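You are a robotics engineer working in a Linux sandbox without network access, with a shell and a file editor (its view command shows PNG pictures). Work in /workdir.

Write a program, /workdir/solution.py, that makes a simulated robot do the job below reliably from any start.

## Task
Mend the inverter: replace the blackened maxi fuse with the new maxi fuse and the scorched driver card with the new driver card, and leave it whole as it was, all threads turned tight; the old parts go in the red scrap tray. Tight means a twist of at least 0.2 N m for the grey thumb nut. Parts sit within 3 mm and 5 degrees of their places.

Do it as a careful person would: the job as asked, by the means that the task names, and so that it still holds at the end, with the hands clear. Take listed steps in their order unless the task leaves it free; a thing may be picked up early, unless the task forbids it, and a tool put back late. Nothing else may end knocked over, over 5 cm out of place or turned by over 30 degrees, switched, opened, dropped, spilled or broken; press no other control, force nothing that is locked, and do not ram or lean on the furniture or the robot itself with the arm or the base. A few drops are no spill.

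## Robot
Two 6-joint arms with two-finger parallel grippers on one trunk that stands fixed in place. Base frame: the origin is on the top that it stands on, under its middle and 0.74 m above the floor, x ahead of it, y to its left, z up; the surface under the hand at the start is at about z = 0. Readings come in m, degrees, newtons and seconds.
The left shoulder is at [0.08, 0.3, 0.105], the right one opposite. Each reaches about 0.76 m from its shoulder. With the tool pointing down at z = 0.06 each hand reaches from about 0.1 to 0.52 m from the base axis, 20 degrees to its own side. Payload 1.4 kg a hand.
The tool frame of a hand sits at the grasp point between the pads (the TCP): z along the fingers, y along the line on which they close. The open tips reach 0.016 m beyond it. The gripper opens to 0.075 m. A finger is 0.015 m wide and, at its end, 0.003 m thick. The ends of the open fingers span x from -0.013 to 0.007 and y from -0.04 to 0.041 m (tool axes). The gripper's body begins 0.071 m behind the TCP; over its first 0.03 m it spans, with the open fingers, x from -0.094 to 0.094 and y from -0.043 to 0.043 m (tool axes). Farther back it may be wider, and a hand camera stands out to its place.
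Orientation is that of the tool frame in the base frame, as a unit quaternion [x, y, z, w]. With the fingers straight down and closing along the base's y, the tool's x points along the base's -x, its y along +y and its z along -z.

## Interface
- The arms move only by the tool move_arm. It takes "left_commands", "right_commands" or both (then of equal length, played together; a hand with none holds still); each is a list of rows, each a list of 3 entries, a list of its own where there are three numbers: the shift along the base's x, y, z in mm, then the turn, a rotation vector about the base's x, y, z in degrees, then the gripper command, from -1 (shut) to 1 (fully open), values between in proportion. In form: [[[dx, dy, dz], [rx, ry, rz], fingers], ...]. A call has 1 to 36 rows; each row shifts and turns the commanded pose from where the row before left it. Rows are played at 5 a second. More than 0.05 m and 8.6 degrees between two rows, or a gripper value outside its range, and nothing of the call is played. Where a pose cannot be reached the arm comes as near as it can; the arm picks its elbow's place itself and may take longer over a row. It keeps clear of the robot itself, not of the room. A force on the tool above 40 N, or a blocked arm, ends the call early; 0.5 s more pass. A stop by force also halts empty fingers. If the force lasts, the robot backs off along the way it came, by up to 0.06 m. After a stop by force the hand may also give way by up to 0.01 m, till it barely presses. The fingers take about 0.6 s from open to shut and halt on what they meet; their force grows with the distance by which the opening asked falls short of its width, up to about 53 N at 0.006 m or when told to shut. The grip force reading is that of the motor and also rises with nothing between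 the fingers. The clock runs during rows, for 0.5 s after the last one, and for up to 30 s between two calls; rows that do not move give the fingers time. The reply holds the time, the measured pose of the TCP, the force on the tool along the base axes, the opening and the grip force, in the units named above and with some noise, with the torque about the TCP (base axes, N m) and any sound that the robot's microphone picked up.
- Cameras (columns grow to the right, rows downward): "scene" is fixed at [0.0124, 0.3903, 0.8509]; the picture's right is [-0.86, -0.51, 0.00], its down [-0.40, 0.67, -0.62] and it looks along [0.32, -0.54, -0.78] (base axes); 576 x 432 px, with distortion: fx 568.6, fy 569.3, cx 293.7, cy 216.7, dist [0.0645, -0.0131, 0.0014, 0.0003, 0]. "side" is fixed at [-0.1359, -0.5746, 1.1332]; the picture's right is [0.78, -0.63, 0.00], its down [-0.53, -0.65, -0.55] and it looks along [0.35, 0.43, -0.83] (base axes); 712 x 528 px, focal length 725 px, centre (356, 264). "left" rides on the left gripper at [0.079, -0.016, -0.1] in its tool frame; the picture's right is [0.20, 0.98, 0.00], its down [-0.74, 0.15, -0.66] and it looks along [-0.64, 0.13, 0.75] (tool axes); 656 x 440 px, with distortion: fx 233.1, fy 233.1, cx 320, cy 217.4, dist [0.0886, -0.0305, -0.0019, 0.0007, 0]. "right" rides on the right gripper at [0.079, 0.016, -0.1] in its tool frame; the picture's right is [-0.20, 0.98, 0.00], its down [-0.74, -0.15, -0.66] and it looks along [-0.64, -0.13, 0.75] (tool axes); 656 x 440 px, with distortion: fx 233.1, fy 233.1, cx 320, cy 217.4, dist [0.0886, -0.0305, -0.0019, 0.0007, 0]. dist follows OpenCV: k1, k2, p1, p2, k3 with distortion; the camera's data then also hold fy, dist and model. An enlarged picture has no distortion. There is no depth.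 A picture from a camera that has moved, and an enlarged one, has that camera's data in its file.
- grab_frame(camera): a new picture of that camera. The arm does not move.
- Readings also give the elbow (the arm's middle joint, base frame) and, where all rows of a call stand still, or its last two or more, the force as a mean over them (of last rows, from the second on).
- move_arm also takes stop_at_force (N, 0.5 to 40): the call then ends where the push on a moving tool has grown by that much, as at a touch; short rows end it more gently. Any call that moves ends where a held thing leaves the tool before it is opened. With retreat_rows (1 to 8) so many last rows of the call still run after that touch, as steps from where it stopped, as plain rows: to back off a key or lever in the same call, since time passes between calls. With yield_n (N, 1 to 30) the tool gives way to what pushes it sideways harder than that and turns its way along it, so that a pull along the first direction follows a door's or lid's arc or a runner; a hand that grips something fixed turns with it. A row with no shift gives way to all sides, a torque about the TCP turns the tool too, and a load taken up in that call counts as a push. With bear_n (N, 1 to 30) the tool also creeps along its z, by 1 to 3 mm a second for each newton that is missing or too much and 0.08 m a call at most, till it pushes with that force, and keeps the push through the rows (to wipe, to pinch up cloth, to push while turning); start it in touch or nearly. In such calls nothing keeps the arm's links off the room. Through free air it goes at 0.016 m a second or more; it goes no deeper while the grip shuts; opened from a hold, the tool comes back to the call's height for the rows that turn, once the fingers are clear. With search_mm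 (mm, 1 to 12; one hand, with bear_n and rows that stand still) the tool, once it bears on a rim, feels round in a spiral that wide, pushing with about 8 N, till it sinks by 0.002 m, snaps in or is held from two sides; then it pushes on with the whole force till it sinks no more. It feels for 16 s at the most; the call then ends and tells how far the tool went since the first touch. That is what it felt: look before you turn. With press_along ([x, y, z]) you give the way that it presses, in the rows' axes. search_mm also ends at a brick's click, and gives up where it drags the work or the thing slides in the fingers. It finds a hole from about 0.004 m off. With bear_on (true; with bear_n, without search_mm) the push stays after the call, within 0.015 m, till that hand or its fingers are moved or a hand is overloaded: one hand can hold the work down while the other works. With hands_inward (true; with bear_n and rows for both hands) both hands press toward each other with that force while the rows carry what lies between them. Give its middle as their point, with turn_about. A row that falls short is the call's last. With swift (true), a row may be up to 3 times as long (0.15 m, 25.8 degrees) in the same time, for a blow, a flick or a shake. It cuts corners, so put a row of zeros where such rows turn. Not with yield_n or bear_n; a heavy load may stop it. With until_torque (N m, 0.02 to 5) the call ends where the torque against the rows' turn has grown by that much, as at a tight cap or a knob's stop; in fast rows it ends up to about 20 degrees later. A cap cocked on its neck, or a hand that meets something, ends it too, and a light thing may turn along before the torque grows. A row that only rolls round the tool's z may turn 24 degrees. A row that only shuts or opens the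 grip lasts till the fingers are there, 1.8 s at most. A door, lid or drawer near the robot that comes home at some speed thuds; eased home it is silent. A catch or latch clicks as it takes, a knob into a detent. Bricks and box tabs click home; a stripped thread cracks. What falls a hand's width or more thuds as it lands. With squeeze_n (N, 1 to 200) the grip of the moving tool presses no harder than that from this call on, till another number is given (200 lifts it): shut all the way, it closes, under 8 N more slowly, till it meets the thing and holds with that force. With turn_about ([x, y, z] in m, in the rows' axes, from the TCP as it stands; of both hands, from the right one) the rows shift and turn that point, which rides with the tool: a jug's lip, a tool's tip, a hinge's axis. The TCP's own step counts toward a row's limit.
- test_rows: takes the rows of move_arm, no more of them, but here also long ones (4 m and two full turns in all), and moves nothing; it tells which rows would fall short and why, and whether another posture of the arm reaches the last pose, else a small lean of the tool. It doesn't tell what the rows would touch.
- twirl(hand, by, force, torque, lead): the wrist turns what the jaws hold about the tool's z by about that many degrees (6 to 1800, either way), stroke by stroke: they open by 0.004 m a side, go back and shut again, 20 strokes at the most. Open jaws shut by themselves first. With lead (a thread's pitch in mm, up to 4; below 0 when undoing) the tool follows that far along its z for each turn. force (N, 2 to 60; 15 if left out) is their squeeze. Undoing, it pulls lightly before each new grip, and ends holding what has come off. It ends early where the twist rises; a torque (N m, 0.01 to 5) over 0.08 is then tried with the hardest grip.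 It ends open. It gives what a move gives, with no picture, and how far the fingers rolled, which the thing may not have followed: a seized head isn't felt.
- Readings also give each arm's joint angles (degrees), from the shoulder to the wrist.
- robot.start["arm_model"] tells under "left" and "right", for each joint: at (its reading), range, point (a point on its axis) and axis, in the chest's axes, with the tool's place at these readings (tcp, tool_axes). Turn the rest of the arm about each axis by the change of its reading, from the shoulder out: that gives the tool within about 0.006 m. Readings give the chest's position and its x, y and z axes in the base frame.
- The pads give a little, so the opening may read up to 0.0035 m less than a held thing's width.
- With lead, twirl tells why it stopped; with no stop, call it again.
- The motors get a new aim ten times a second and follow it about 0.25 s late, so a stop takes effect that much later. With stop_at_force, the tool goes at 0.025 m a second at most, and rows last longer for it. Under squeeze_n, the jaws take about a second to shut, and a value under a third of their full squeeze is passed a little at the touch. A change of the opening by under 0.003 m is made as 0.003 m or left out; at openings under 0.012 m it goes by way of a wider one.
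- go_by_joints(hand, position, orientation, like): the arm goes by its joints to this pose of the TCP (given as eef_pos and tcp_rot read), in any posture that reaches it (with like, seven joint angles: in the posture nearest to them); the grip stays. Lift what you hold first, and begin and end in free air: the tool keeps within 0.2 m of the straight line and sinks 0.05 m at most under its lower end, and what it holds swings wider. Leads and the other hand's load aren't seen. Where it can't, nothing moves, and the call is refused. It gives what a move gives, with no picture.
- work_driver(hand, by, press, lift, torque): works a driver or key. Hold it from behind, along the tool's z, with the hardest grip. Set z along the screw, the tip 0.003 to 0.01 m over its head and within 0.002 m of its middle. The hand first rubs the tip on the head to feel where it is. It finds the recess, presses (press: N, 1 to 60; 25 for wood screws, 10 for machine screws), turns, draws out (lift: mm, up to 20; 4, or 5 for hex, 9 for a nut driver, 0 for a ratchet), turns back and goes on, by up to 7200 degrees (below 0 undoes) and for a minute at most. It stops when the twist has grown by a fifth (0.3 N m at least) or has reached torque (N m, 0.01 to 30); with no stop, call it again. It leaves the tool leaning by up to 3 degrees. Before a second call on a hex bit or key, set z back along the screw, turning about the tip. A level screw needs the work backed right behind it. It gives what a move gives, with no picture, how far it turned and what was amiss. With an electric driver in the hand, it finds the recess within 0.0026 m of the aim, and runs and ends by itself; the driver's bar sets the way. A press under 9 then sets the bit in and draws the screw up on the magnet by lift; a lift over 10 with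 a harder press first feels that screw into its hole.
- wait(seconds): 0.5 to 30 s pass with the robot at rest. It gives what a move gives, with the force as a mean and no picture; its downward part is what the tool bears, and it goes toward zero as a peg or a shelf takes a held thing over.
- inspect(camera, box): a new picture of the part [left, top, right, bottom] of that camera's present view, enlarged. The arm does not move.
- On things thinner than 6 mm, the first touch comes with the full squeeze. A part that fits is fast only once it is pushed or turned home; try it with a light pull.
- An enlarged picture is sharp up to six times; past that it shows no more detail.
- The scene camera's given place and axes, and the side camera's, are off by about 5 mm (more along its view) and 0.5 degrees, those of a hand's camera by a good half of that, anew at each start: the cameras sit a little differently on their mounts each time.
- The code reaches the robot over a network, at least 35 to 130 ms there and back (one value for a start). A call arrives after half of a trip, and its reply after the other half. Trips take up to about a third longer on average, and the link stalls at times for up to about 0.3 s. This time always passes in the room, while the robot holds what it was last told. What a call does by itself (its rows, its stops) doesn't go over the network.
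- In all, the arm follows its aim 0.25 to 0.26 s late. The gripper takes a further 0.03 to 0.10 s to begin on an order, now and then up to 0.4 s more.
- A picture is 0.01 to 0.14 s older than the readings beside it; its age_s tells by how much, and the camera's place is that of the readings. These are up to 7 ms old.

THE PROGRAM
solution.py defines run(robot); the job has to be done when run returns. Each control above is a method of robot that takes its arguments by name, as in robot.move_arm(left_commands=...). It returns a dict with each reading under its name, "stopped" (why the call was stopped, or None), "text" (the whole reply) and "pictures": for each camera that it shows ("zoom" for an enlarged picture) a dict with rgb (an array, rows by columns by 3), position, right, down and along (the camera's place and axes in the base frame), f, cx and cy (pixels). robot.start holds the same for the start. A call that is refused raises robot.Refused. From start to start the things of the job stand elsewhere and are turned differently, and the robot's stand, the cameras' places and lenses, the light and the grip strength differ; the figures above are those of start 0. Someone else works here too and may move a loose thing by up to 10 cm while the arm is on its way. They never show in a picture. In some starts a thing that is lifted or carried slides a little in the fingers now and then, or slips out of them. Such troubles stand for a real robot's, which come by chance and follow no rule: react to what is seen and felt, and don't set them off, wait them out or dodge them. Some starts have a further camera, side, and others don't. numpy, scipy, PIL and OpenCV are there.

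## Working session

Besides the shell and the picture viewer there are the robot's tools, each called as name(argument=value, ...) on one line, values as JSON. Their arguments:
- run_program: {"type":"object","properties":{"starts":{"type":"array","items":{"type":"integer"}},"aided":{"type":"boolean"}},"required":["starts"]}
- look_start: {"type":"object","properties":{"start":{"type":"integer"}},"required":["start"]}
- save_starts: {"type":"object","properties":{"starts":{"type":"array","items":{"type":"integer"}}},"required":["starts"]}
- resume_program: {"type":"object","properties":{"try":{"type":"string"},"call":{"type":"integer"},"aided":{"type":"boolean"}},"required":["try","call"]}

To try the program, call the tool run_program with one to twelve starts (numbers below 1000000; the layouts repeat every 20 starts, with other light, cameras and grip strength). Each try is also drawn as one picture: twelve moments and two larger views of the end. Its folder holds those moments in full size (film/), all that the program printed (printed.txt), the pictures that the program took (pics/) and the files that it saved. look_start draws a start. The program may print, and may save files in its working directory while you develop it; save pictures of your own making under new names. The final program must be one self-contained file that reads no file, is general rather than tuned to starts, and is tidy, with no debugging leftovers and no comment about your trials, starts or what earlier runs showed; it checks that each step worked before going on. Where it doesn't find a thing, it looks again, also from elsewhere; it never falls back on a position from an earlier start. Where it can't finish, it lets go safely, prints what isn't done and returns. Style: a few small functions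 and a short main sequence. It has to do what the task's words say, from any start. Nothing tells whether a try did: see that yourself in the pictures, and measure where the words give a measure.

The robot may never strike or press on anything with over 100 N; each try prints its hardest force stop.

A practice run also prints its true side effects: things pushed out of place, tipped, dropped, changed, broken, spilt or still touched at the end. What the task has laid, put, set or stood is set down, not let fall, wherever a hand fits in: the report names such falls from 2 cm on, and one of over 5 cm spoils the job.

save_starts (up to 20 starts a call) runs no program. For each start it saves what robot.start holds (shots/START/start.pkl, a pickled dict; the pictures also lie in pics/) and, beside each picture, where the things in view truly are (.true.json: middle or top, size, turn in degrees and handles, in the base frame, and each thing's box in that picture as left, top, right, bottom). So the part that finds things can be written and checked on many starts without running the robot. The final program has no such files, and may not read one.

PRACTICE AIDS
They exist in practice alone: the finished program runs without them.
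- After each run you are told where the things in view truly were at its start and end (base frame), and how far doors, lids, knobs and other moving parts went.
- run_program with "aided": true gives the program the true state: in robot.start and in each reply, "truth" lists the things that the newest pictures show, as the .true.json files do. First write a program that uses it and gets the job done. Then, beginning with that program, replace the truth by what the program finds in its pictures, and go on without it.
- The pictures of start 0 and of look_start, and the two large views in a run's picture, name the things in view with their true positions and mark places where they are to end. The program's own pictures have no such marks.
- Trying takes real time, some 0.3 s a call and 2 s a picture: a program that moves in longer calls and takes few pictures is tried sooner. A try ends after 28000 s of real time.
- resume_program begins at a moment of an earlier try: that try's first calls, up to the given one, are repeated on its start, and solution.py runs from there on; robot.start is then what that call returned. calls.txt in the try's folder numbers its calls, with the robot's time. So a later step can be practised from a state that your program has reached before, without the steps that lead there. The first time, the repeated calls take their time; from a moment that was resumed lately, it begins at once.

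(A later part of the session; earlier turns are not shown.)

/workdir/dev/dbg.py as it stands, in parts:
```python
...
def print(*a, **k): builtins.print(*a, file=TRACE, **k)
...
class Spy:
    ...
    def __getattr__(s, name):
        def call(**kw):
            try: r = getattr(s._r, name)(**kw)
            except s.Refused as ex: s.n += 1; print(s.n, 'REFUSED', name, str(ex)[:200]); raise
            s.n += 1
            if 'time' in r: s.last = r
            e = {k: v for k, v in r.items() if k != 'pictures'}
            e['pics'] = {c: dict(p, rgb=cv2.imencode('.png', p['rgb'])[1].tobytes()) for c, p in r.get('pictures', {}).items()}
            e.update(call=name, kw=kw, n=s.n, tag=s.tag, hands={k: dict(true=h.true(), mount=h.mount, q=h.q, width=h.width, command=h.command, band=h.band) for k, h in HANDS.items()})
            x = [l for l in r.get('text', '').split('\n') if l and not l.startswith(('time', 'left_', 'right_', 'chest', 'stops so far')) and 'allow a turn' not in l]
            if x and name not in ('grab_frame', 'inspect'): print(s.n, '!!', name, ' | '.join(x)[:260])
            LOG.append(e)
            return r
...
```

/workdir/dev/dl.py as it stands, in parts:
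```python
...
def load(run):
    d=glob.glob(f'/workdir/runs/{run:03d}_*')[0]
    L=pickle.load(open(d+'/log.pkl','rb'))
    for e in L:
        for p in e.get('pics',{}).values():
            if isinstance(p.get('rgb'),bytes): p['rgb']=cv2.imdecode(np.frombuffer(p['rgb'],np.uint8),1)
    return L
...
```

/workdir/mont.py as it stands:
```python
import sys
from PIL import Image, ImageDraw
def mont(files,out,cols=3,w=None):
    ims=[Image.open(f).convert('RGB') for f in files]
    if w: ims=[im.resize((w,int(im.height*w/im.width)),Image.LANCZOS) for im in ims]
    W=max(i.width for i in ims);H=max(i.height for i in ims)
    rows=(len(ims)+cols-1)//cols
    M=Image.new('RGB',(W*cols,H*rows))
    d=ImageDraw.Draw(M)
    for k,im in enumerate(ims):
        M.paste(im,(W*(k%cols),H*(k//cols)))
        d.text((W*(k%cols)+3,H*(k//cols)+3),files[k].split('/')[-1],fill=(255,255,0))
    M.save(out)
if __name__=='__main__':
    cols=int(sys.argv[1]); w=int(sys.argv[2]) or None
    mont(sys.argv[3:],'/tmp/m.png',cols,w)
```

```bash
cd /workdir; head -75 runs/019_start19/trace.txt | cut -c1-190; echo; tail -12 runs/019_start2/trace.txt | cut -c1-200; grep -n "mark\|!!" runs/019_start3/trace.txt | cut -c1-250
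```

```text
1 !! move_arm the left forearm leant on something, up to 14 N
2 !! move_arm the left forearm leant on something, up to 11 N
2 jaws 75 l p[ 37.4 354.6 127.8] F [ 8.  -4.8  2.7] lag [-2.8 -1.   0.4 -0.2  0.1  0.7] w 75.1 0.0
4 !! move_arm the left forearm leant on something, up to 11 N
4 jaws 50 l p[ 37.3 354.8 127.7] F [ 8.3 -5.4  2.7] lag [-2.9 -1.   0.4 -0.2  0.   0.5] w 49.9 0.1
6 !! move_arm the left forearm leant on something, up to 11 N
6 jaws 25 l p[ 37.3 354.7 127.7] F [ 9.1 -3.8  2.7] lag [-2.8 -1.   0.4 -0.1  0.1  0.5] w 24.9 0.1
7 cal True [2.18, -2.79, -4.54, 0.04, -0.53, 0.07]
8 !! move_arm the left forearm leant on something, up to 11 N
9 fix l 278 [ 8.8 14.8 -0.1 -1.3 -1.3  2.2]
11 jaws 75 r p[  23.2 -399.2  130. ] F [ 4.  -2.3  2.8] lag [ 0.  -0.8  0.6 -0.6  0.4  0.7] w 75.1 0.0
13 jaws 50 r p[  23.2 -399.1  129.6] F [ 5.5 -2.7  2.1] lag [ 0.1 -0.8  0.5 -0.5  0.5  0.8] w 49.9 0.0
15 jaws 25 r p[  23.1 -399.4  129.5] F [ 4.9 -1.6  1.6] lag [-0.1 -0.8  0.6 -0.5  0.2  0.6] w 24.9 0.0
16 cal False [3.03, -37.8, -6.17, -14.32, -6.17, 2.64]
18 jaws 75 r p[   3.8 -437.5  129.2] F [ 3.9 -2.7  1.6] lag [-0.1 -0.9  0.6 -0.4 -0.6  0.5] w 75.1 0.1
20 jaws 50 r p[   4.  -437.3  129.3] F [ 3.3 -1.6  0.9] lag [-0.1 -1.   0.6 -0.5 -0.5  0.5] w 49.9 0.1
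22 jaws 25 r p[   3.9 -437.2  129.2] F [ 3.7 -1.4  2.7] lag [-0.1 -0.9  0.5 -0.4 -0.5  0.5] w 24.9 0.0
23 cal True [1.09, 1.62, -1.55, 0.49, 0.23, 0.07]
25 fix r 184 [-3.4 14.6 -1.6  1.   4.8  4.1]
==== mark 25 step 0 look round t=21
26 !! move_arm the left forearm leant on something, up to 30 N | stopped in row 8 (left hand): the arm was blocked; the commanded pose is now the measured one
27 travel l p[ -3.8 392.2 146.7] e[110.4 -92.9  -3.3][ -4.8   5.3 -40.3] F [ 0.4 -0.1 -0.9] lag [-0.5 -0.2  0.2 -0.1 -0.1 -0.3] w 74.5 0.0
chose gap 20.0 75 yaw 8 pitch 0 [  61.2 -167.    88.5] 
30 travel r p[  58.4 -165.7   89.1] e[-2.8  1.3  0.6][ 0.9 -0.4 -0.5] F [0.3 0.7 2.3] lag [-0.1  1.9 -0.5  0.2  1.2 -1.2] w 75.1 0.1
31 fix r 128 [ 1.3 -2.3  0.8  0.3 -0.   0.1]
32 seen tray 0.82 [  64.9 -171.    33.    -0.9    1.3    1.8] change [ 3.4 -4.2 14.5] [-0.9  1.3  1.8]
chose gap 20.0 75 yaw 8 pitch 0 [-208.3 -126.9   80.4] 
37 travel r p[-209.3 -126.8   80.3] e[-1.1  0.2 -0.1][ 0.4 -0.2 -1. ] F [-1.3 -0.4  2.7] lag [-1.1  1.4  0.3 -0.3 -0.8 -2.3] w 75.1 0.0
38 fix r 39 [ 0.9 -0.   0.4  0.1 -0.2 -0.1]
39 seen new fuse 0.88 [-203.2 -128.6    4.4   90.7  -52.4   90.3] change [-0.3  7.7  4.8] [ 90.7 -52.4  90.3]
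chose gap 20.0 75 yaw 5 pitch 0 [-133.4 -233.8  110.2] 
43 travel r p[-135.3 -233.9  110.4] e[-2.  -0.1  0.2][ 0.4  0.1 -1. ] F [-2.1  1.4  0.7] lag [ 0.   1.5  0.4 -0.8  1.  -1.2] w 75.1 0.1
44 fix r 126 [ 1.2 -3.7  3.6 -0.2 -0.2 -0.1]
45 seen new card 0.65 [-132.1 -217.    10.3  -19.3  -93.6  -32.5] change [14.7  8.2 17.1] [-19.3 -93.6 -32.5]
==== mark 45 step 1 take a nut off t=41
47 travel r p[-130.9 -512.2  148.8] e[-4.   2.5 -1.2][ 0.7 -0.3 -0.6] F [-1.3  4.8 -2.9] lag [ 0.8  1.3 -1.4 -0.8  1.2 -0.1] w 75.1 0.1
48 travel l p[-54.7  86.9 139.9] e[-2.5 -0.8  0.2][-0.1  0.9 -0.8] F [ 2.5 -3.   2.3] lag [ 0.4 -1.1  1.  -1.1  0.3 -0. ] w 43.5 0.1
49 fix l 266 [-0.2 -5.7 -1.  -0.4  0.7  0.3]
51 fix l 117 [-0.3  1.8  0.3  0.1  0.6  0.1]
52 settle True l p[-49.5  85.8 124.4] e[-0.5 -0.7  0.7][-0.2 -0.6  0.2] F [-0.2 -1.3 -1.3] lag [-0.5 -0.7 -0.7  0.7 -0.5 -0.4] w 43.5 0.1
53 glide l p[-49.6  87.5  99. ] e[-0.6  1.  -0.7][ 0.2 -0.   0. ] F [-2.5  0.4  2.5] lag [-0.5  0.9  0.4 -0.5 -0.8 -0.7] w 43.5 0.0
53 settle True l p[-49.6  87.5  99. ] e[-0.6  1.  -0.7][ 0.2 -0.   0. ] F [-2.5  0.4  2.5] lag [-0.5  0.9  0.4 -0.5 -0.8 -0.7] w 43.5 0.0
54 jaws 22 l p[-49.1  86.1  98.1] F [-0.4  0.2  3. ] lag [-0.4  0.7  0.4 -0.2 -0.4 -0.3] w 24.9 31.7
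55 push [0. 0. 6.] l p[-54.   84.6  99.2] F [ -3.    1.9 -11. ] lag [-0.3 -1.5 -2.4  1.5  0.8  1.4] w 24.9 31.4
56 jaws 44 l p[-50.5  80.9 109. ] F [-0.7 -0.9 -2.1] lag [-0.3 -0.6 -1.   1.   0.7  0.5] w 44.1 0.0
60 settle True l p[-48.3  86.2 100.7] e[ 0.7 -0.3  0.3][ 0.  -0.3  0.2] F [-4.9  2.5 -2.5] lag [-0.3  0.7 -1.   0.3  0.4  0.5] w 44.1 0.1
61 jaws 22 l p[-48.1  86.2 100.8] F [-3.6  2.3 -0.2] lag [-0.3  0.7 -1.   0.3  0.4  0.5] w 24.9 31.5
62 push [0. 0. 6.] l p[-54.4  84.1 102.2] F [-2.7  2.4 -9.6] lag [-0.3 -1.3 -2.7  1.3  0.7  1.1] w 24.9 30.9
63 jaws 44 l p[-50.6  79.6 111.4] F [ 0.5 -0.6 -2.8] lag [-0.2 -0.8 -0.9  0.8  0.6  0.9] w 43.8 0.0
65 settle True l p[-49.7  87.3 100. ] e[-0.7  0.8 -1. ][ 0.3 -0.1  0.4] F [ 2.1  0.2 -2. ] lag [ 0.4 -0.8 -0.9  0.4  0.6  0.4] w 43.8 0.0
66 jaws 22 l p[-49.9  86.5 100.1] F [1.2 1.3 0.1] lag [ 0.3 -0.8 -0.9  0.6  0.5  0.2] w 24.9 30.8
67 push [0. 0. 6.] l p[-53.9  85.5 101.1] F [-1.6  1.4 -8.1] lag [-0.4 -1.5 -2.6  1.2  0.3  1. ] w 24.9 31.3
68 jaws 44 l p[-50.2  80.7 112. ] F [-0.9 -0.7 -2.3] lag [-0.2 -0.6 -1.   0.8  0.4  0.7] w 43.8 0.1
70 settle True l p[-49.8  86.6 100.5] e[-0.8  0.1 -1.1][ 0.3 -0.   0.2] F [ 0.9  1.4 -3.7] lag [ 0.4 -1.  -0.7  0.3  0.4  0.6] w 43.8 0.0
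71 jaws 22 l p[-49.8  86.4 100.8] F [ 0.   1.2 -0.6] lag [ 0.3 -1.  -0.7  0.3  0.4  0.6] w 24.9 30.4
72 push [0. 0. 6.] l p[-53.5  85.3 102. ] F [-1.9  1.  -8.9] lag [-0.3 -1.2 -2.7  1.6  0.3  1.2] w 24.9 30.2
73 jaws 44 l p[-50.4  81.3 110.4] F [ 0.  -1.6 -3.4] lag [-0.3 -0.8 -1.1  1.   0.3  0.8] w 43.8 0.0
75 settle True l p[-49.7  86.8 101.2] e[-0.7  0.3 -1. ][ 0.4 -0.1  0.5] F [ 1.8 -1.2 -1.1] lag [ 0.4 -1.  -0.7  0.3  0.6  0.4] w 43.8 0.0
76 jaws 22 l p[-49.8  86.6 101.5] F [ 2.5  1.2 -0.2] lag [ 0.3 -0.9 -0.7  0.4  0.5  0.3] w 24.9 30.4
77 push [0. 0. 6.] l p[-53.3  85.9 102.7] F [-2.5  2.  -9.6] lag [-0.3 -1.1 -2.7  1.6  0.2  1.1] w 24.9 30.7
78 jaws 44 l p[-50.2  82.  111.1] F [ 0.5 -1.9 -2.1] lag [-0.3 -0.6 -1.2  0.9  0.1  0.3] w 43.8 0.1
81 settle True l p[-49.7  86.9 102.4] e[-0.7  0.4 -0.4][-0.1 -0.4  0.3] F [-1.3 -0.3 -2.3] lag [-0.4 -1.  -1.1  0.4  0.5  0.5] w 43.8 0.0
82 jaws 22 l p[-49.7  86.8 102.6] F [-1.6 -0.7 -0.4] lag [-0.4 -0.9 -1.1  0.4  0.5  0.3] w 24.9 30.6
83 push [0. 0. 6.] l p[-53.3  86.1 103.4] F [-2.6  3.1 -9.3] lag [-0.3 -1.2 -3.   1.4  0.2  1. ] w 24.9 31.4
84 jaws 44 l p[-49.5  81.3 113.3] F [-0.4  0.3 -3.5] lag [-0.3 -0.5 -1.3  1.   0.3  0.6] w 43.8 0.0
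87 settle True l p[-50.   86.7 103.4] e[-1.   0.2 -0. ][-0.1 -0.2  0.4] F [ 0.9 -0.1 -1.7] lag [ 0.3 -0.9 -0.9  0.3  0.4  0.2] w 43.8 0.0
88 jaws 22 l p[-50.   86.7 103.5] F [0.1 0.  0.3] lag [ 0.4 -0.9 -0.9  0.3  0.5  0.3] w 24.9 31.0
89 push [0. 0. 6.] l p[-53.5  85.8 104.7] F [-2.5  2.8 -9.9] lag [-0.3 -1.3 -2.7  1.3  0.2  1.2] w 24.9 31.3
90 jaws 44 l p[-49.1  80.2 113.7] F [ 0.5 -1.3 -2.3] lag [-0.4 -0.9 -0.9  0.9  0.1  0.4] w 43.8 0.0
93 settle True l p[-49.9  86.7 103.8] e[-1.   0.3 -0.3][ 0.1 -0.2  0.2] F [ 1.2  0.2 -2.2] lag [ 0.4 -0.9 -1.1  0.4  0.5  0.3] w 43.8 0.0
94 jaws 22 l p[-49.9  86.6 103.9] F [ 0.3  2.3 -0.6] lag [ 0.4 -1.  -1.   0.4  0.5  0.2] w 24.9 30.8
95 push [0. 0. 6.] l p[-53.3  86.1 104.8] F [-2.8  2.5 -8.9] lag [-0.3 -1.3 -2.8  1.3  0.2  1.1] w 24.9 30.8
96 jaws 44 l p[-48.9  80.4 114.4] F [-0.6  0.2 -3.2] lag [-0.3 -0.9 -1.1  0.9  0.1  0.6] w 43.8 0.0
99 settle True l p[-50.1  87.  104.6] e[-1.1  0.5 -0.2][ 0.2 -0.2  0.2] F [ 0.8 -0.2 -2.4] lag [ 0.4 -0.8 -1.1  0.3  0.5  0.4] w 43.8 0.0
100 jaws 22 l p[-50.2  86.5 104.5] F [-0.4 -0.2  0.6] lag [ 0.3 -0.9 -1.1  0.4  0.4  0.3] w 24.9 31.1

    ~~~~~^^^^^^^^^^^^^
  File "solution.py", line 872, in hover
    hand.travel(hand.choose(options, obstacles(), 20)[1][0])
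                ~~~~~~~~~~~^^^^^^^^^^^^^^^^^^^^^^^^^^
  File "solution.py", line 1139, in g
    try: r = f(s, *a, **k)
             ~^^^^^^^^^^^^
  File "solution.py", line 537, in choose
    raise Failed(f'the {self.name} hand has no room')
<run_path>.Failed: the right hand has no room

FAILED step 0 call 20 Failed('the right hand has no room')
7:13 !! move_arm the right forearm leant on something, up to 15 N
9:15 !! move_arm the right forearm leant on something, up to 21 N
12:17 !! move_arm the right forearm leant on something, up to 13 N
14:==== mark 18 step 0 look round t=15
28:==== mark 38 step 1 take a nut off t=37
29:40 !! move_arm the right forearm leant on something, up to 47 N | hardest press of base, trunk or arm so far: 40 N | stopped in row 17 (right hand): the force on the tool passed its limit at 40 N (the readings are from after the stop); the command
30:41 !! go_by_joints hardest press of base, trunk or arm so far: 40 N
32:42 !! move_arm hardest press of base, trunk or arm so far: 40 N
35:44 !! move_arm hardest press of base, trunk or arm so far: 40 N
38:46 !! move_arm hardest press of base, trunk or arm so far: 40 N
40:47 !! move_arm hardest press of base, trunk or arm so far: 40 N
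41:48 !! move_arm hardest press of base, trunk or arm so far: 40 N
42:49 !! move_arm hardest press of base, trunk or arm so far: 40 N
43:50 !! move_arm hardest press of base, trunk or arm so far: 40 N
45:51 !! move_arm hardest press of base, trunk or arm so far: 40 N
47:52 !! move_arm hardest press of base, trunk or arm so far: 40 N
49:53 !! move_arm hardest press of base, trunk or arm so far: 40 N
51:54 !! move_arm hardest press of base, trunk or arm so far: 40 N
52:55 !! move_arm hardest press of base, trunk or arm so far: 40 N
53:56 !! move_arm hardest press of base, trunk or arm so far: 40 N
54:57 !! move_arm hardest press of base, trunk or arm so far: 40 N
55:58 !! move_arm hardest press of base, trunk or arm so far: 40 N
56:59 !! move_arm hardest press of base, trunk or arm so far: 40 N
57:60 !! move_arm hardest press of base, trunk or arm so far: 40 N
58:61 !! move_arm hardest press of base, trunk or arm so far: 40 N
60:62 !! move_arm hardest press of base, trunk or arm so far: 40 N
62:63 !! move_arm hardest press of base, trunk or arm so far: 40 N
64:64 !! move_arm hardest press of base, trunk or arm so far: 40 N
66:65 !! move_arm hardest press of base, trunk or arm so far: 40 N
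67:66 !! move_arm hardest press of base, trunk or arm so far: 40 N
68:67 !! move_arm hardest press of base, trunk or arm so far: 40 N
69:68 !! move_arm hardest press of base, trunk or arm so far: 40 N
70:69 !! move_arm hardest press of base, trunk or arm so far: 40 N
72:70 !! move_arm hardest press of base, trunk or arm so far: 40 N
74:71 !! move_arm hardest press of base, trunk or arm so far: 40 N
76:72 !! move_arm hardest press of base, trunk or arm so far: 40 N
78:73 !! move_arm hardest press of base, trunk or arm so far: 40 N
79:74 !! move_arm hardest press of base, trunk or arm so far: 40 N
80:75 !! move_arm hardest press of base, trunk or arm so far: 40 N
81:76 !! move_arm hardest press of base, trunk or arm so far: 40 N
82:77 !! move_arm hardest press of base, trunk or arm so far: 40 N
83:78 !! move_arm hardest press of base, trunk or arm so far: 40 N
85:79 !! move_arm hardest press of base, trunk or arm so far: 40 N
87:80 !! move_arm hardest press of base, trunk or arm so far: 40 N
89:81 !! move_arm hardest press of base, trunk or arm so far: 40 N
91:82 !! move_arm hardest press of base, trunk or arm so far: 40 N
92:83 !! move_arm hardest press of base, trunk or arm so far: 40 N
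93:84 !! move_arm hardest press of base, trunk or arm so far: 40 N
95:85 !! move_arm hardest press of base, trunk or arm so far: 40 N
97:86 !! move_arm hardest press of base, trunk or arm so far: 40 N
99:87 !! move_arm hardest press of base, trunk or arm so far: 40 N
101:88 !! move_arm hardest press of base, trunk or arm so far: 40 N
103:89 !! move_arm hardest press of base, trunk or arm so far: 40 N
105:90 !! move_arm hardest press of base, trunk or arm so far: 40 N
107:91 !! move_arm hardest press of base, trunk or arm so far: 40 N
109:92 !! move_arm hardest press of base, trunk or arm so far: 40 N
111:93 !! move_arm hardest press of base, trunk or arm so far: 40 N
113:94 !! move_arm hardest press of base, trunk or arm so far: 40 N
115:95 !! move_arm hardest press of base, trunk or arm so far: 40 N
117:96 !! move_arm hardest press of base, trunk or arm so far: 40 N
118:97 !! move_arm hardest press of base, trunk or arm so far: 40 N
120:98 !! move_arm hardest press of base, trunk or arm so far: 40 N
122:99 !! move_arm hardest press of base, trunk or arm so far: 40 N
124:100 !! move_arm hardest press of base, trunk or arm so far: 40 N
126:101 !! move_arm hardest press of base, trunk or arm so far: 40 N
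127:102 !! move_arm hardest press of base, trunk or arm so far: 40 N
128:103 !! move_arm hardest press of base, trunk or arm so far: 40 N
130:104 !! move_arm hardest press of base, trunk or arm so far: 40 N
132:105 !! move_arm hardest press of base, trunk or arm so far: 40 N
134:106 !! move_arm hardest press of base, trunk or arm so far: 40 N
136:107 !! move_arm hardest press of base, trunk or arm so far: 40 N
137:108 !! move_arm hardest press of base, trunk or arm so far: 40 N
138:109 !! move_arm hardest press of base, trunk or arm so far: 40 N
140:110 !! move_arm hardest press of base, trunk or arm so far: 40 N
142:111 !! move_arm hardest press of base, trunk or arm so far: 40 N
144:112 !! move_arm hardest press of base, trunk or arm so far: 40 N
146:113 !! move_arm hardest press of base, trunk or arm so far: 40 N
149:114 !! move_arm hardest press of base, trunk or arm so far: 40 N
150:115 !! move_arm hardest press of base, trunk or arm so far: 40 N
154:118 !! move_arm hardest press of base, trunk or arm so far: 40 N
155:119 !! move_arm hardest press of base, trunk or arm so far: 40 N
156:120 !! move_arm hardest press of base, trunk or arm so far: 40 N
158:121 !! move_arm hardest press of base, trunk or arm so far: 40 N
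160:122 !! move_arm hardest press of base, trunk or arm so far: 40 N
162:123 !! move_arm hardest press of base, trunk or arm so far: 40 N
164:==== mark 123 step 2 take a nut off t=180
165:124 !! move_arm the right forearm leant on something, up to 49 N | hardest press of base, trunk or arm so far: 48 N | stopped in row 4 (right hand): the arm was blocked (forearm on something outside); the commanded pose is now the measured one
166:125 !! go_by_joints the right forearm leant on something, up to 16 N | hardest press of base, trunk or arm so far: 48 N
168:126 !! move_arm hardest press of base, trunk or arm so far: 48 N
171:128 !! move_arm hardest press of base, trunk or arm so far: 48 N
173:130 !! move_arm hardest press of base, trunk or arm so far: 48 N
174:131 !! move_arm hardest press of base, trunk or arm so far: 48 N
175:132 !! move_arm hardest press of base, trunk or arm so far: 48 N
176:133 !! move_arm hardest press of base, trunk or arm so far: 48 N
177:134 !! move_arm hardest press of base, trunk or arm so far: 48 N
179:135 !! move_arm hardest press of base, trunk or arm so far: 48 N
181:136 !! move_arm hardest press of base, trunk or arm so far: 48 N
183:137 !! move_arm hardest press of base, trunk or arm so far: 48 N
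185:138 !! move_arm hardest press of base, trunk or arm so far: 48 N
187:139 !! move_arm hardest press of base, trunk or arm so far: 48 N
189:140 !! move_arm hardest press of base, trunk or arm so far: 48 N
< truncated lines 191-283 >
... move_arm hardest press of base, trunk or arm so far: 48 N
350:237 !! move_arm hardest press of base, trunk or arm so far: 48 N
351:238 !! move_arm hardest press of base, trunk or arm so far: 48 N
353:239 !! move_arm hardest press of base, trunk or arm so far: 48 N
355:240 !! move_arm the right forearm leant on something, up to 5 N | hardest press of base, trunk or arm so far: 48 N
357:241 !! move_arm hardest press of base, trunk or arm so far: 48 N
359:242 !! move_arm the right forearm leant on something, up to 4 N | hardest press of base, trunk or arm so far: 48 N
360:243 !! move_arm hardest press of base, trunk or arm so far: 48 N
361:244 !! move_arm hardest press of base, trunk or arm so far: 48 N
363:245 !! move_arm hardest press of base, trunk or arm so far: 48 N
365:246 !! move_arm the right forearm leant on something, up to 5 N | hardest press of base, trunk or arm so far: 48 N
367:247 !! move_arm hardest press of base, trunk or arm so far: 48 N
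369:248 !! move_arm the right forearm leant on something, up to 4 N | hardest press of base, trunk or arm so far: 48 N
370:249 !! move_arm hardest press of base, trunk or arm so far: 48 N
371:250 !! move_arm hardest press of base, trunk or arm so far: 48 N
372:251 !! move_arm the right forearm leant on something, up to 5 N | hardest press of base, trunk or arm so far: 48 N
373:252 !! move_arm the right forearm leant on something, up to 5 N | hardest press of base, trunk or arm so far: 48 N
374:253 !! move_arm the right forearm leant on something, up to 4 N | hardest press of base, trunk or arm so far: 48 N
375:254 !! move_arm hardest press of base, trunk or arm so far: 48 N
377:255 !! move_arm hardest press of base, trunk or arm so far: 48 N
379:256 !! move_arm the right forearm leant on something, up to 5 N | hardest press of base, trunk or arm so far: 48 N
381:257 !! move_arm hardest press of base, trunk or arm so far: 48 N
383:258 !! move_arm the right forearm leant on something, up to 5 N | hardest press of base, trunk or arm so far: 48 N
386:259 !! move_arm the right forearm leant on something, up to 5 N | hardest press of base, trunk or arm so far: 48 N
387:260 !! move_arm the right forearm leant on something, up to 5 N | hardest press of base, trunk or arm so far: 48 N
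388:261 !! move_arm hardest press of base, trunk or arm so far: 48 N
392:264 !! move_arm hardest press of base, trunk or arm so far: 48 N
393:265 !! move_arm hardest press of base, trunk or arm so far: 48 N
394:266 !! move_arm hardest press of base, trunk or arm so far: 48 N
395:267 !! move_arm hardest press of base, trunk or arm so far: 48 N
396:268 !! move_arm hardest press of base, trunk or arm so far: 48 N
397:269 !! move_arm hardest press of base, trunk or arm so far: 48 N
398:270 !! move_arm hardest press of base, trunk or arm so far: 48 N
400:271 !! move_arm hardest press of base, trunk or arm so far: 48 N
402:272 !! move_arm hardest press of base, trunk or arm so far: 48 N | stopped in row 1 (left hand): the force on the tool passed its limit at 40 N (the readings are from after the stop); the commanded pose is now the measured one
403:273 !! go_by_joints hardest press of base, trunk or arm so far: 48 N
405:274 !! move_arm hardest press of base, trunk or arm so far: 48 N
407:==== mark 274 step 4 take a nut off t=423
408:275 !! move_arm the right forearm leant on something, up to 46 N | hardest press of base, trunk or arm so far: 48 N | stopped in row 4 (right hand): the arm was blocked (forearm on something outside); the commanded pose is now the measured one
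409:276 !! go_by_joints hardest press of base, trunk or arm so far: 48 N
411:277 !! move_arm hardest press of base, trunk or arm so far: 48 N
412:278 !! move_arm hardest press of base, trunk or arm so far: 48 N
415:280 !! move_arm hardest press of base, trunk or arm so far: 48 N
417:282 !! move_arm hardest press of base, trunk or arm so far: 48 N
418:283 !! move_arm hardest press of base, trunk or arm so far: 48 N
419:284 !! move_arm hardest press of base, trunk or arm so far: 48 N
420:285 !! move_arm hardest press of base, trunk or arm so far: 48 N
421:286 !! move_arm hardest press of base, trunk or arm so far: 48 N
422:287 !! move_arm hardest press of base, trunk or arm so far: 48 N
423:288 !! move_arm hardest press of base, trunk or arm so far: 48 N
425:289 !! move_arm hardest press of base, trunk or arm so far: 48 N
427:290 !! move_arm hardest press of base, trunk or arm so far: 48 N
428:291 !! move_arm hardest press of base, trunk or arm so far: 48 N
430:292 !! move_arm hardest press of base, trunk or arm so far: 48 N
432:293 !! move_arm hardest press of base, trunk or arm so far: 48 N
434:294 !! move_arm hardest press of base, trunk or arm so far: 48 N
436:295 !! move_arm hardest press of base, trunk or arm so far: 48 N
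437:296 !! move_arm hardest press of base, trunk or arm so far: 48 N
438:297 !! move_arm hardest press of base, trunk or arm so far: 48 N
439:298 !! move_arm hardest press of base, trunk or arm so far: 48 N
441:299 !! move_arm hardest press of base, trunk or arm so far: 48 N
443:300 !! move_arm hardest press of base, trunk or arm so far: 48 N
445:301 !! move_arm hardest press of base, trunk or arm so far: 48 N
447:302 !! move_arm hardest press of base, trunk or arm so far: 48 N
448:303 !! move_arm hardest press of base, trunk or arm so far: 48 N
449:304 !! move_arm hardest press of base, trunk or arm so far: 48 N
450:305 !! move_arm hardest press of base, trunk or arm so far: 48 N
452:306 !! move_arm hardest press of base, trunk or arm so far: 48 N
454:307 !! move_arm the right forearm leant on something, up to 4 N | hardest press of base, trunk or arm so far: 48 N
456:308 !! move_arm hardest press of base, trunk or arm so far: 48 N
458:309 !! move_arm hardest press of base, trunk or arm so far: 48 N
459:310 !! move_arm hardest press of base, trunk or arm so far: 48 N
460:311 !! move_arm hardest press of base, trunk or arm so far: 48 N
462:312 !! move_arm hardest press of base, trunk or arm so far: 48 N
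464:313 !! move_arm hardest press of base, trunk or arm so far: 48 N
466:314 !! move_arm hardest press of base, trunk or arm so far: 48 N
468:315 !! move_arm hardest press of base, trunk or arm so far: 48 N
469:316 !! move_arm hardest press of base, trunk or arm so far: 48 N
470:317 !! move_arm hardest press of base, trunk or arm so far: 48 N
472:318 !! move_arm hardest press of base, trunk or arm so far: 48 N
474:319 !! move_arm hardest press of base, trunk or arm so far: 48 N
476:320 !! move_arm hardest press of base, trunk or arm so far: 48 N
478:321 !! move_arm hardest press of base, trunk or arm so far: 48 N
479:322 !! move_arm hardest press of base, trunk or arm so far: 48 N
480:323 !! move_arm hardest press of base, trunk or arm so far: 48 N
482:324 !! move_arm hardest press of base, trunk or arm so far: 48 N
484:325 !! move_arm hardest press of base, trunk or arm so far: 48 N
486:326 !! move_arm hardest press of base, trunk or arm so far: 48 N
488:327 !! move_arm hardest press of base, trunk or arm so far: 48 N
489:328 !! move_arm hardest press of base, trunk or arm so far: 48 N
490:329 !! move_arm hardest press of base, trunk or arm so far: 48 N
491:330 !! move_arm hardest press of base, trunk or arm so far: 48 N
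492:331 !! move_arm hardest press of base, trunk or arm so far: 48 N
493:332 !! move_arm hardest press of base, trunk or arm so far: 48 N
495:333 !! move_arm hardest press of base, trunk or arm so far: 48 N
497:334 !! move_arm hardest press of base, trunk or arm so far: 48 N
499:335 !! move_arm hardest press of base, trunk or arm so far: 48 N
501:336 !! move_arm hardest press of base, trunk or arm so far: 48 N
502:337 !! move_arm hardest press of base, trunk or arm so far: 48 N
503:338 !! move_arm hardest press of base, trunk or arm so far: 48 N
504:339 !! move_arm hardest press of base, trunk or arm so far: 48 N
505:340 !! move_arm hardest press of base, trunk or arm so far: 48 N
506:341 !! move_arm hardest press of base, trunk or arm so far: 48 N
507:342 !! move_arm hardest press of base, trunk or arm so far: 48 N
508:343 !! move_arm hardest press of base, trunk or arm so far: 48 N
510:344 !! move_arm hardest press of base, trunk or arm so far: 48 N
512:345 !! move_arm hardest press of base, trunk or arm so far: 48 N
514:346 !! move_arm hardest press of base, trunk or arm so far: 48 N
516:347 !! move_arm hardest press of base, trunk or arm so far: 48 N
517:348 !! move_arm hardest press of base, trunk or arm so far: 48 N
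518:349 !! move_arm hardest press of base, trunk or arm so far: 48 N
519:350 !! move_arm hardest press of base, trunk or arm so far: 48 N
520:351 !! move_arm hardest press of base, trunk or arm so far: 48 N
521:352 !! move_arm hardest press of base, trunk or arm so far: 48 N
522:353 !! move_arm hardest press of base, trunk or arm so far: 48 N
524:354 !! move_arm hardest press of base, trunk or arm so far: 48 N
526:355 !! move_arm hardest press of base, trunk or arm so far: 48 N
528:356 !! move_arm hardest press of base, trunk or arm so far: 48 N
530:357 !! move_arm hardest press of base, trunk or arm so far: 48 N
531:358 !! move_arm hardest press of base, trunk or arm so far: 48 N
532:359 !! move_arm hardest press of base, trunk or arm so far: 48 N
534:360 !! move_arm hardest press of base, trunk or arm so far: 48 N
536:361 !! move_arm the right forearm leant on something, up to 4 N | hardest press of base, trunk or arm so far: 48 N
538:362 !! move_arm hardest press of base, trunk or arm so far: 48 N
540:363 !! move_arm hardest press of base, trunk or arm so far: 48 N
541:364 !! move_arm hardest press of base, trunk or arm so far: 48 N
542:365 !! move_arm hardest press of base, trunk or arm so far: 48 N
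543:366 !! move_arm hardest press of base, trunk or arm so far: 48 N
545:367 !! move_arm hardest press of base, trunk or arm so far: 48 N
547:368 !! move_arm hardest press of base, trunk or arm so far: 48 N
549:369 !! move_arm hardest press of base, trunk or arm so far: 48 N
551:370 !! move_arm hardest press of base, trunk or arm so far: 48 N
552:371 !! move_arm hardest press of base, trunk or arm so far: 48 N
553:372 !! move_arm hardest press of base, trunk or arm so far: 48 N
554:373 !! move_arm hardest press of base, trunk or arm so far: 48 N
556:374 !! move_arm hardest press of base, trunk or arm so far: 48 N
558:375 !! move_arm hardest press of base, trunk or arm so far: 48 N
560:376 !! move_arm hardest press of base, trunk or arm so far: 48 N
562:377 !! move_arm hardest press of base, trunk or arm so far: 48 N
563:378 !! move_arm hardest press of base, trunk or arm so far: 48 N
564:379 !! move_arm hardest press of base, trunk or arm so far: 48 N
565:380 !! move_arm hardest press of base, trunk or arm so far: 48 N
566:381 !! move_arm hardest press of base, trunk or arm so far: 48 N
568:382 !! move_arm hardest press of base, trunk or arm so far: 48 N
570:383 !! move_arm hardest press of base, trunk or arm so far: 48 N
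572:384 !! move_arm hardest press of base, trunk or arm so far: 48 N
574:385 !! move_arm hardest press of base, trunk or arm so far: 48 N
575:386 !! move_arm hardest press of base, trunk or arm so far: 48 N
576:387 !! move_arm hardest press of base, trunk or arm so far: 48 N
577:388 !! move_arm hardest press of base, trunk or arm so far: 48 N
579:389 !! move_arm hardest press of base, trunk or arm so far: 48 N
581:390 !! move_arm hardest press of base, trunk or arm so far: 48 N
583:391 !! move_arm hardest press of base, trunk or arm so far: 48 N
585:392 !! move_arm hardest press of base, trunk or arm so far: 48 N
586:393 !! move_arm hardest press of base, trunk or arm so far: 48 N
587:394 !! move_arm hardest press of base, trunk or arm so far: 48 N
588:395 !! move_arm hardest press of base, trunk or arm so far: 48 N
590:396 !! move_arm hardest press of base, trunk or arm so far: 48 N
592:397 !! move_arm hardest press of base, trunk or arm so far: 48 N
594:398 !! move_arm hardest press of base, trunk or arm so far: 48 N
596:399 !! move_arm hardest press of base, trunk or arm so far: 48 N
597:400 !! move_arm hardest press of base, trunk or arm so far: 48 N
598:401 !! move_arm hardest press of base, trunk or arm so far: 48 N
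599:402 !! move_arm hardest press of base, trunk or arm so far: 48 N
601:403 !! move_arm hardest press of base, trunk or arm so far: 48 N
603:404 !! move_arm hardest press of base, trunk or arm so far: 48 N
605:405 !! move_arm hardest press of base, trunk or arm so far: 48 N
607:406 !! move_arm hardest press of base, trunk or arm so far: 48 N
608:407 !! move_arm hardest press of base, trunk or arm so far: 48 N
609:408 !! move_arm hardest press of base, trunk or arm so far: 48 N
610:409 !! move_arm hardest press of base, trunk or arm so far: 48 N
612:410 !! move_arm hardest press of base, trunk or arm so far: 48 N
614:411 !! move_arm hardest press of base, trunk or arm so far: 48 N
616:412 !! move_arm hardest press of base, trunk or arm so far: 48 N
618:413 !! move_arm hardest press of base, trunk or arm so far: 48 N
619:414 !! move_arm hardest press of base, trunk or arm so far: 48 N
620:415 !! move_arm hardest press of base, trunk or arm so far: 48 N
621:416 !! move_arm hardest press of base, trunk or arm so far: 48 N
622:417 !! move_arm hardest press of base, trunk or arm so far: 48 N
623:418 !! move_arm hardest press of base, trunk or arm so far: 48 N
624:419 !! move_arm hardest press of base, trunk or arm so far: 48 N
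626:420 !! move_arm hardest press of base, trunk or arm so far: 48 N
628:421 !! move_arm hardest press of base, trunk or arm so far: 48 N
630:422 !! move_arm hardest press of base, trunk or arm so far: 48 N
632:423 !! move_arm hardest press of base, trunk or arm so far: 48 N
633:424 !! move_arm hardest press of base, trunk or arm so far: 48 N
634:425 !! move_arm hardest press of base, trunk or arm so far: 48 N
635:426 !! move_arm hardest press of base, trunk or arm so far: 48 N
636:427 !! move_arm hardest press of base, trunk or arm so far: 48 N
638:428 !! move_arm hardest press of base, trunk or arm so far: 48 N
640:429 !! move_arm hardest press of base, trunk or arm so far: 48 N
642:430 !! move_arm hardest press of base, trunk or arm so far: 48 N
644:431 !! move_arm hardest press of base, trunk or arm so far: 48 N
645:432 !! move_arm hardest press of base, trunk or arm so far: 48 N
646:433 !! move_arm hardest press of base, trunk or arm so far: 48 N
647:434 !! move_arm hardest press of base, trunk or arm so far: 48 N
648:435 !! move_arm hardest press of base, trunk or arm so far: 48 N
649:436 !! move_arm hardest press of base, trunk or arm so far: 48 N
650:437 !! move_arm hardest press of base, trunk or arm so far: 48 N
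652:438 !! move_arm hardest press of base, trunk or arm so far: 48 N
654:439 !! move_arm hardest press of base, trunk or arm so far: 48 N
656:440 !! move_arm hardest press of base, trunk or arm so far: 48 N
658:441 !! move_arm hardest press of base, trunk or arm so far: 48 N
```

```bash
cd /workdir; export PYTHONPATH=$PYTHONPATH:/workdir/dev; sed -i "s/'chest', 'stops so far'))/'chest', 'stops so far', 'hardest'))/" dev/dbg.py; python3 - <<'E'
import pickle,glob,numpy as np
np.set_printoptions(precision=1,suppress=True,linewidth=200)
for d in sorted(glob.glob('runs/01[1-9]*')):
    try: L=pickle.load(open(d+'/log.pkl','rb'))
    except Exception as ex: continue
    k=0
    for e in L:
        t=e.get('text','')
        if 'leant' in t:
            l=[x for x in t.split('\n') if 'leant' in x][0]; h='left' if 'left' in l else 'right'; k+=1
            if k in(1,2,6): print(d[5:],e['n'],l[:60],1000*np.array(e[h+'_eef_pos']),'elbow',1000*np.array(e[h+'_elbow']),e[h+'_joint angles'])
E
ls runs/019_start3/film runs/019_start3/pics | head -30; python3 mont.py 3 640 runs/019_start3/film/*0[1-3]* shots/3/pics/*side.png shots/19/pics/*side.png shots/19/pics/*scene.png 2>&1 | tail -1
```

```text
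011_start1 2 the left forearm leant on something, up to 35 N [320.5 326.6 112.5] elbow [112.  310.1 367. ] [-10.7, 7.1, 0.0, 100.1, 73.4, 87.9, 22.0]
011_start1 3 the left forearm leant on something, up to 8 N [320.6 326.3 112.6] elbow [112.  310.1 367. ] [-10.6, 7.2, 0.0, 100.0, 73.4, 87.9, 21.2]
012_start1 1 the left forearm leant on something, up to 15 N [360.3 333.1 121.7] elbow [158.  313.1 357. ] [-7.5, 17.4, 0.0, 85.5, 78.4, 90.2, 9.2]
012_start1 92 the left forearm leant on something, up to 40 N [423.5 355.3 166.4] elbow [174.9 317.1 351. ] [-8.2, 21.4, 0.0, 68.6, 78.1, 90.9, 0.0]
012_start19 1 the left forearm leant on something, up to 14 N [305.  372.6 127.5] elbow [100.  315.  367.9] [-20.5, 4.9, 0.0, 98.9, 76.3, 90.7, 27.0]
012_start19 2 the left forearm leant on something, up to 11 N [305.  372.6 127.5] elbow [100.  315.  367.9] [-20.6, 4.9, 0.0, 98.9, 76.3, 90.7, 27.1]
012_start19 100 the left forearm leant on something, up to 24 N [321.3 387.2 146.6] elbow [115.3 318.9 366. ] [-19.1, 8.4, 0.0, 90.3, 79.0, 89.4, 2.4]
012_start3 15 the right forearm leant on something, up to 13 N [ 344.3 -335.8  138.2] elbow [  96.9 -311.   368.1] [-17.0, 4.0, 0.0, 98.1, 70.0, 79.0, 23.4]
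012_start3 17 the right forearm leant on something, up to 22 N [ 338.3 -346.5  135.6] elbow [  95.9 -311.   368.2] [-17.1, 3.8, 0.0, 98.2, 70.9, 83.6, 25.2]
012_start4 23 the right forearm leant on something, up to 19 N [ 171.9 -479.3  147.1] elbow [  46.1 -278.1  364.9] [-58.3, -10.1, 0.0, 107.9, 75.0, 88.3, -5.1]
012_start4 24 the right forearm leant on something, up to 6 N [ 176.1 -477.6  146.1] elbow [  46.1 -279.1  365.2] [-56.9, -9.8, 0.0, 107.9, 74.8, 88.4, -5.3]
015_start28 19 the right forearm leant on something, up to 7 N [  21.2 -136.1  134.6] elbow [  66.9 -332.1  364. ] [103.2, -11.5, 0.0, 113.0, 80.1, 90.1, 0.7]
015_start28 20 the right forearm leant on something, up to 8 N [  17.4 -126.9  123.7] elbow [  68.8 -337.1  363.1] [103.2, -12.7, 0.0, 115.8, 75.0, 89.4, 0.6]
017_start0 19 the left forearm leant on something, up to 30 N [291.6 381.5 150.9] elbow [ 84.9 309.1 368.9] [-20.1, 1.4, 0.0, 96.9, 78.9, 88.9, 0.2]
019_start1 1 the left forearm leant on something, up to 18 N [360.8 332.8 122. ] elbow [158.  313.1 357. ] [-7.6, 17.3, 0.0, 85.5, 78.4, 90.2, 9.8]
019_start1 20 the left forearm leant on something, up to 11 N [303.  359.1 152.7] elbow [ 89.8 307.  369. ] [-14.1, 2.3, 0.0, 95.5, 79.2, 89.3, -0.4]
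019_start1 178 the left forearm leant on something, up to 5 N [466.8 365.7 210.5] elbow [173.  318.9 352. ] [-9.4, 21.0, 0.0, 60.7, 72.8, 89.8, 1.5]
019_start19 1 the left forearm leant on something, up to 14 N [303.1 372.3 127.8] elbow [ 98.  314.  367.9] [-20.7, 4.4, 0.0, 99.4, 76.3, 90.6, 27.0]
019_start19 2 the left forearm leant on something, up to 11 N [303.1 372.3 127.8] elbow [ 98.  314.  367.9] [-20.7, 4.4, 0.0, 99.4, 76.3, 90.6, 27.1]
019_start19 26 the left forearm leant on something, up to 30 N [271.  395.  147.8] elbow [ 75.1 307.1 369.1] [-25.3, -0.8, 0.0, 99.9, 79.1, 89.0, 1.8]
019_start3 13 the right forearm leant on something, up to 15 N [ 343.  -335.3  137.1] elbow [  96.  -311.   368.1] [-17.0, 3.8, 0.0, 98.7, 69.9, 79.1, 23.9]
019_start3 15 the right forearm leant on something, up to 21 N [ 336.7 -346.4  134.4] elbow [  94.8 -311.   368. ] [-17.1, 3.7, 0.0, 98.7, 70.7, 83.7, 25.6]
019_start3 125 the right forearm leant on something, up to 16 N [ 277.4 -328.5  165.2] elbow [  44.2 -294.1  365.9] [-19.7, -8.1, 0.0, 103.7, 78.3, 76.0, 8.2]
runs/019_start3/film:
00_0s.png
01_30s.png
02_55s.png
03_91s.png
04_116s.png
05_172s.png
06_215s.png
07_300s.png
08_372s.png
09_512s.png
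10_598s.png
11_692s.png

runs/019_start3/pics:
000_left.json
000_left.png
000_right.json
000_right.png
000_scene.json
000_scene.png
000_side.json
000_side.png
003_zoom.json
003_zoom.png
005_zoom.json
005_zoom.png
008_zoom.json
008_zoom.png
010_left.json
```

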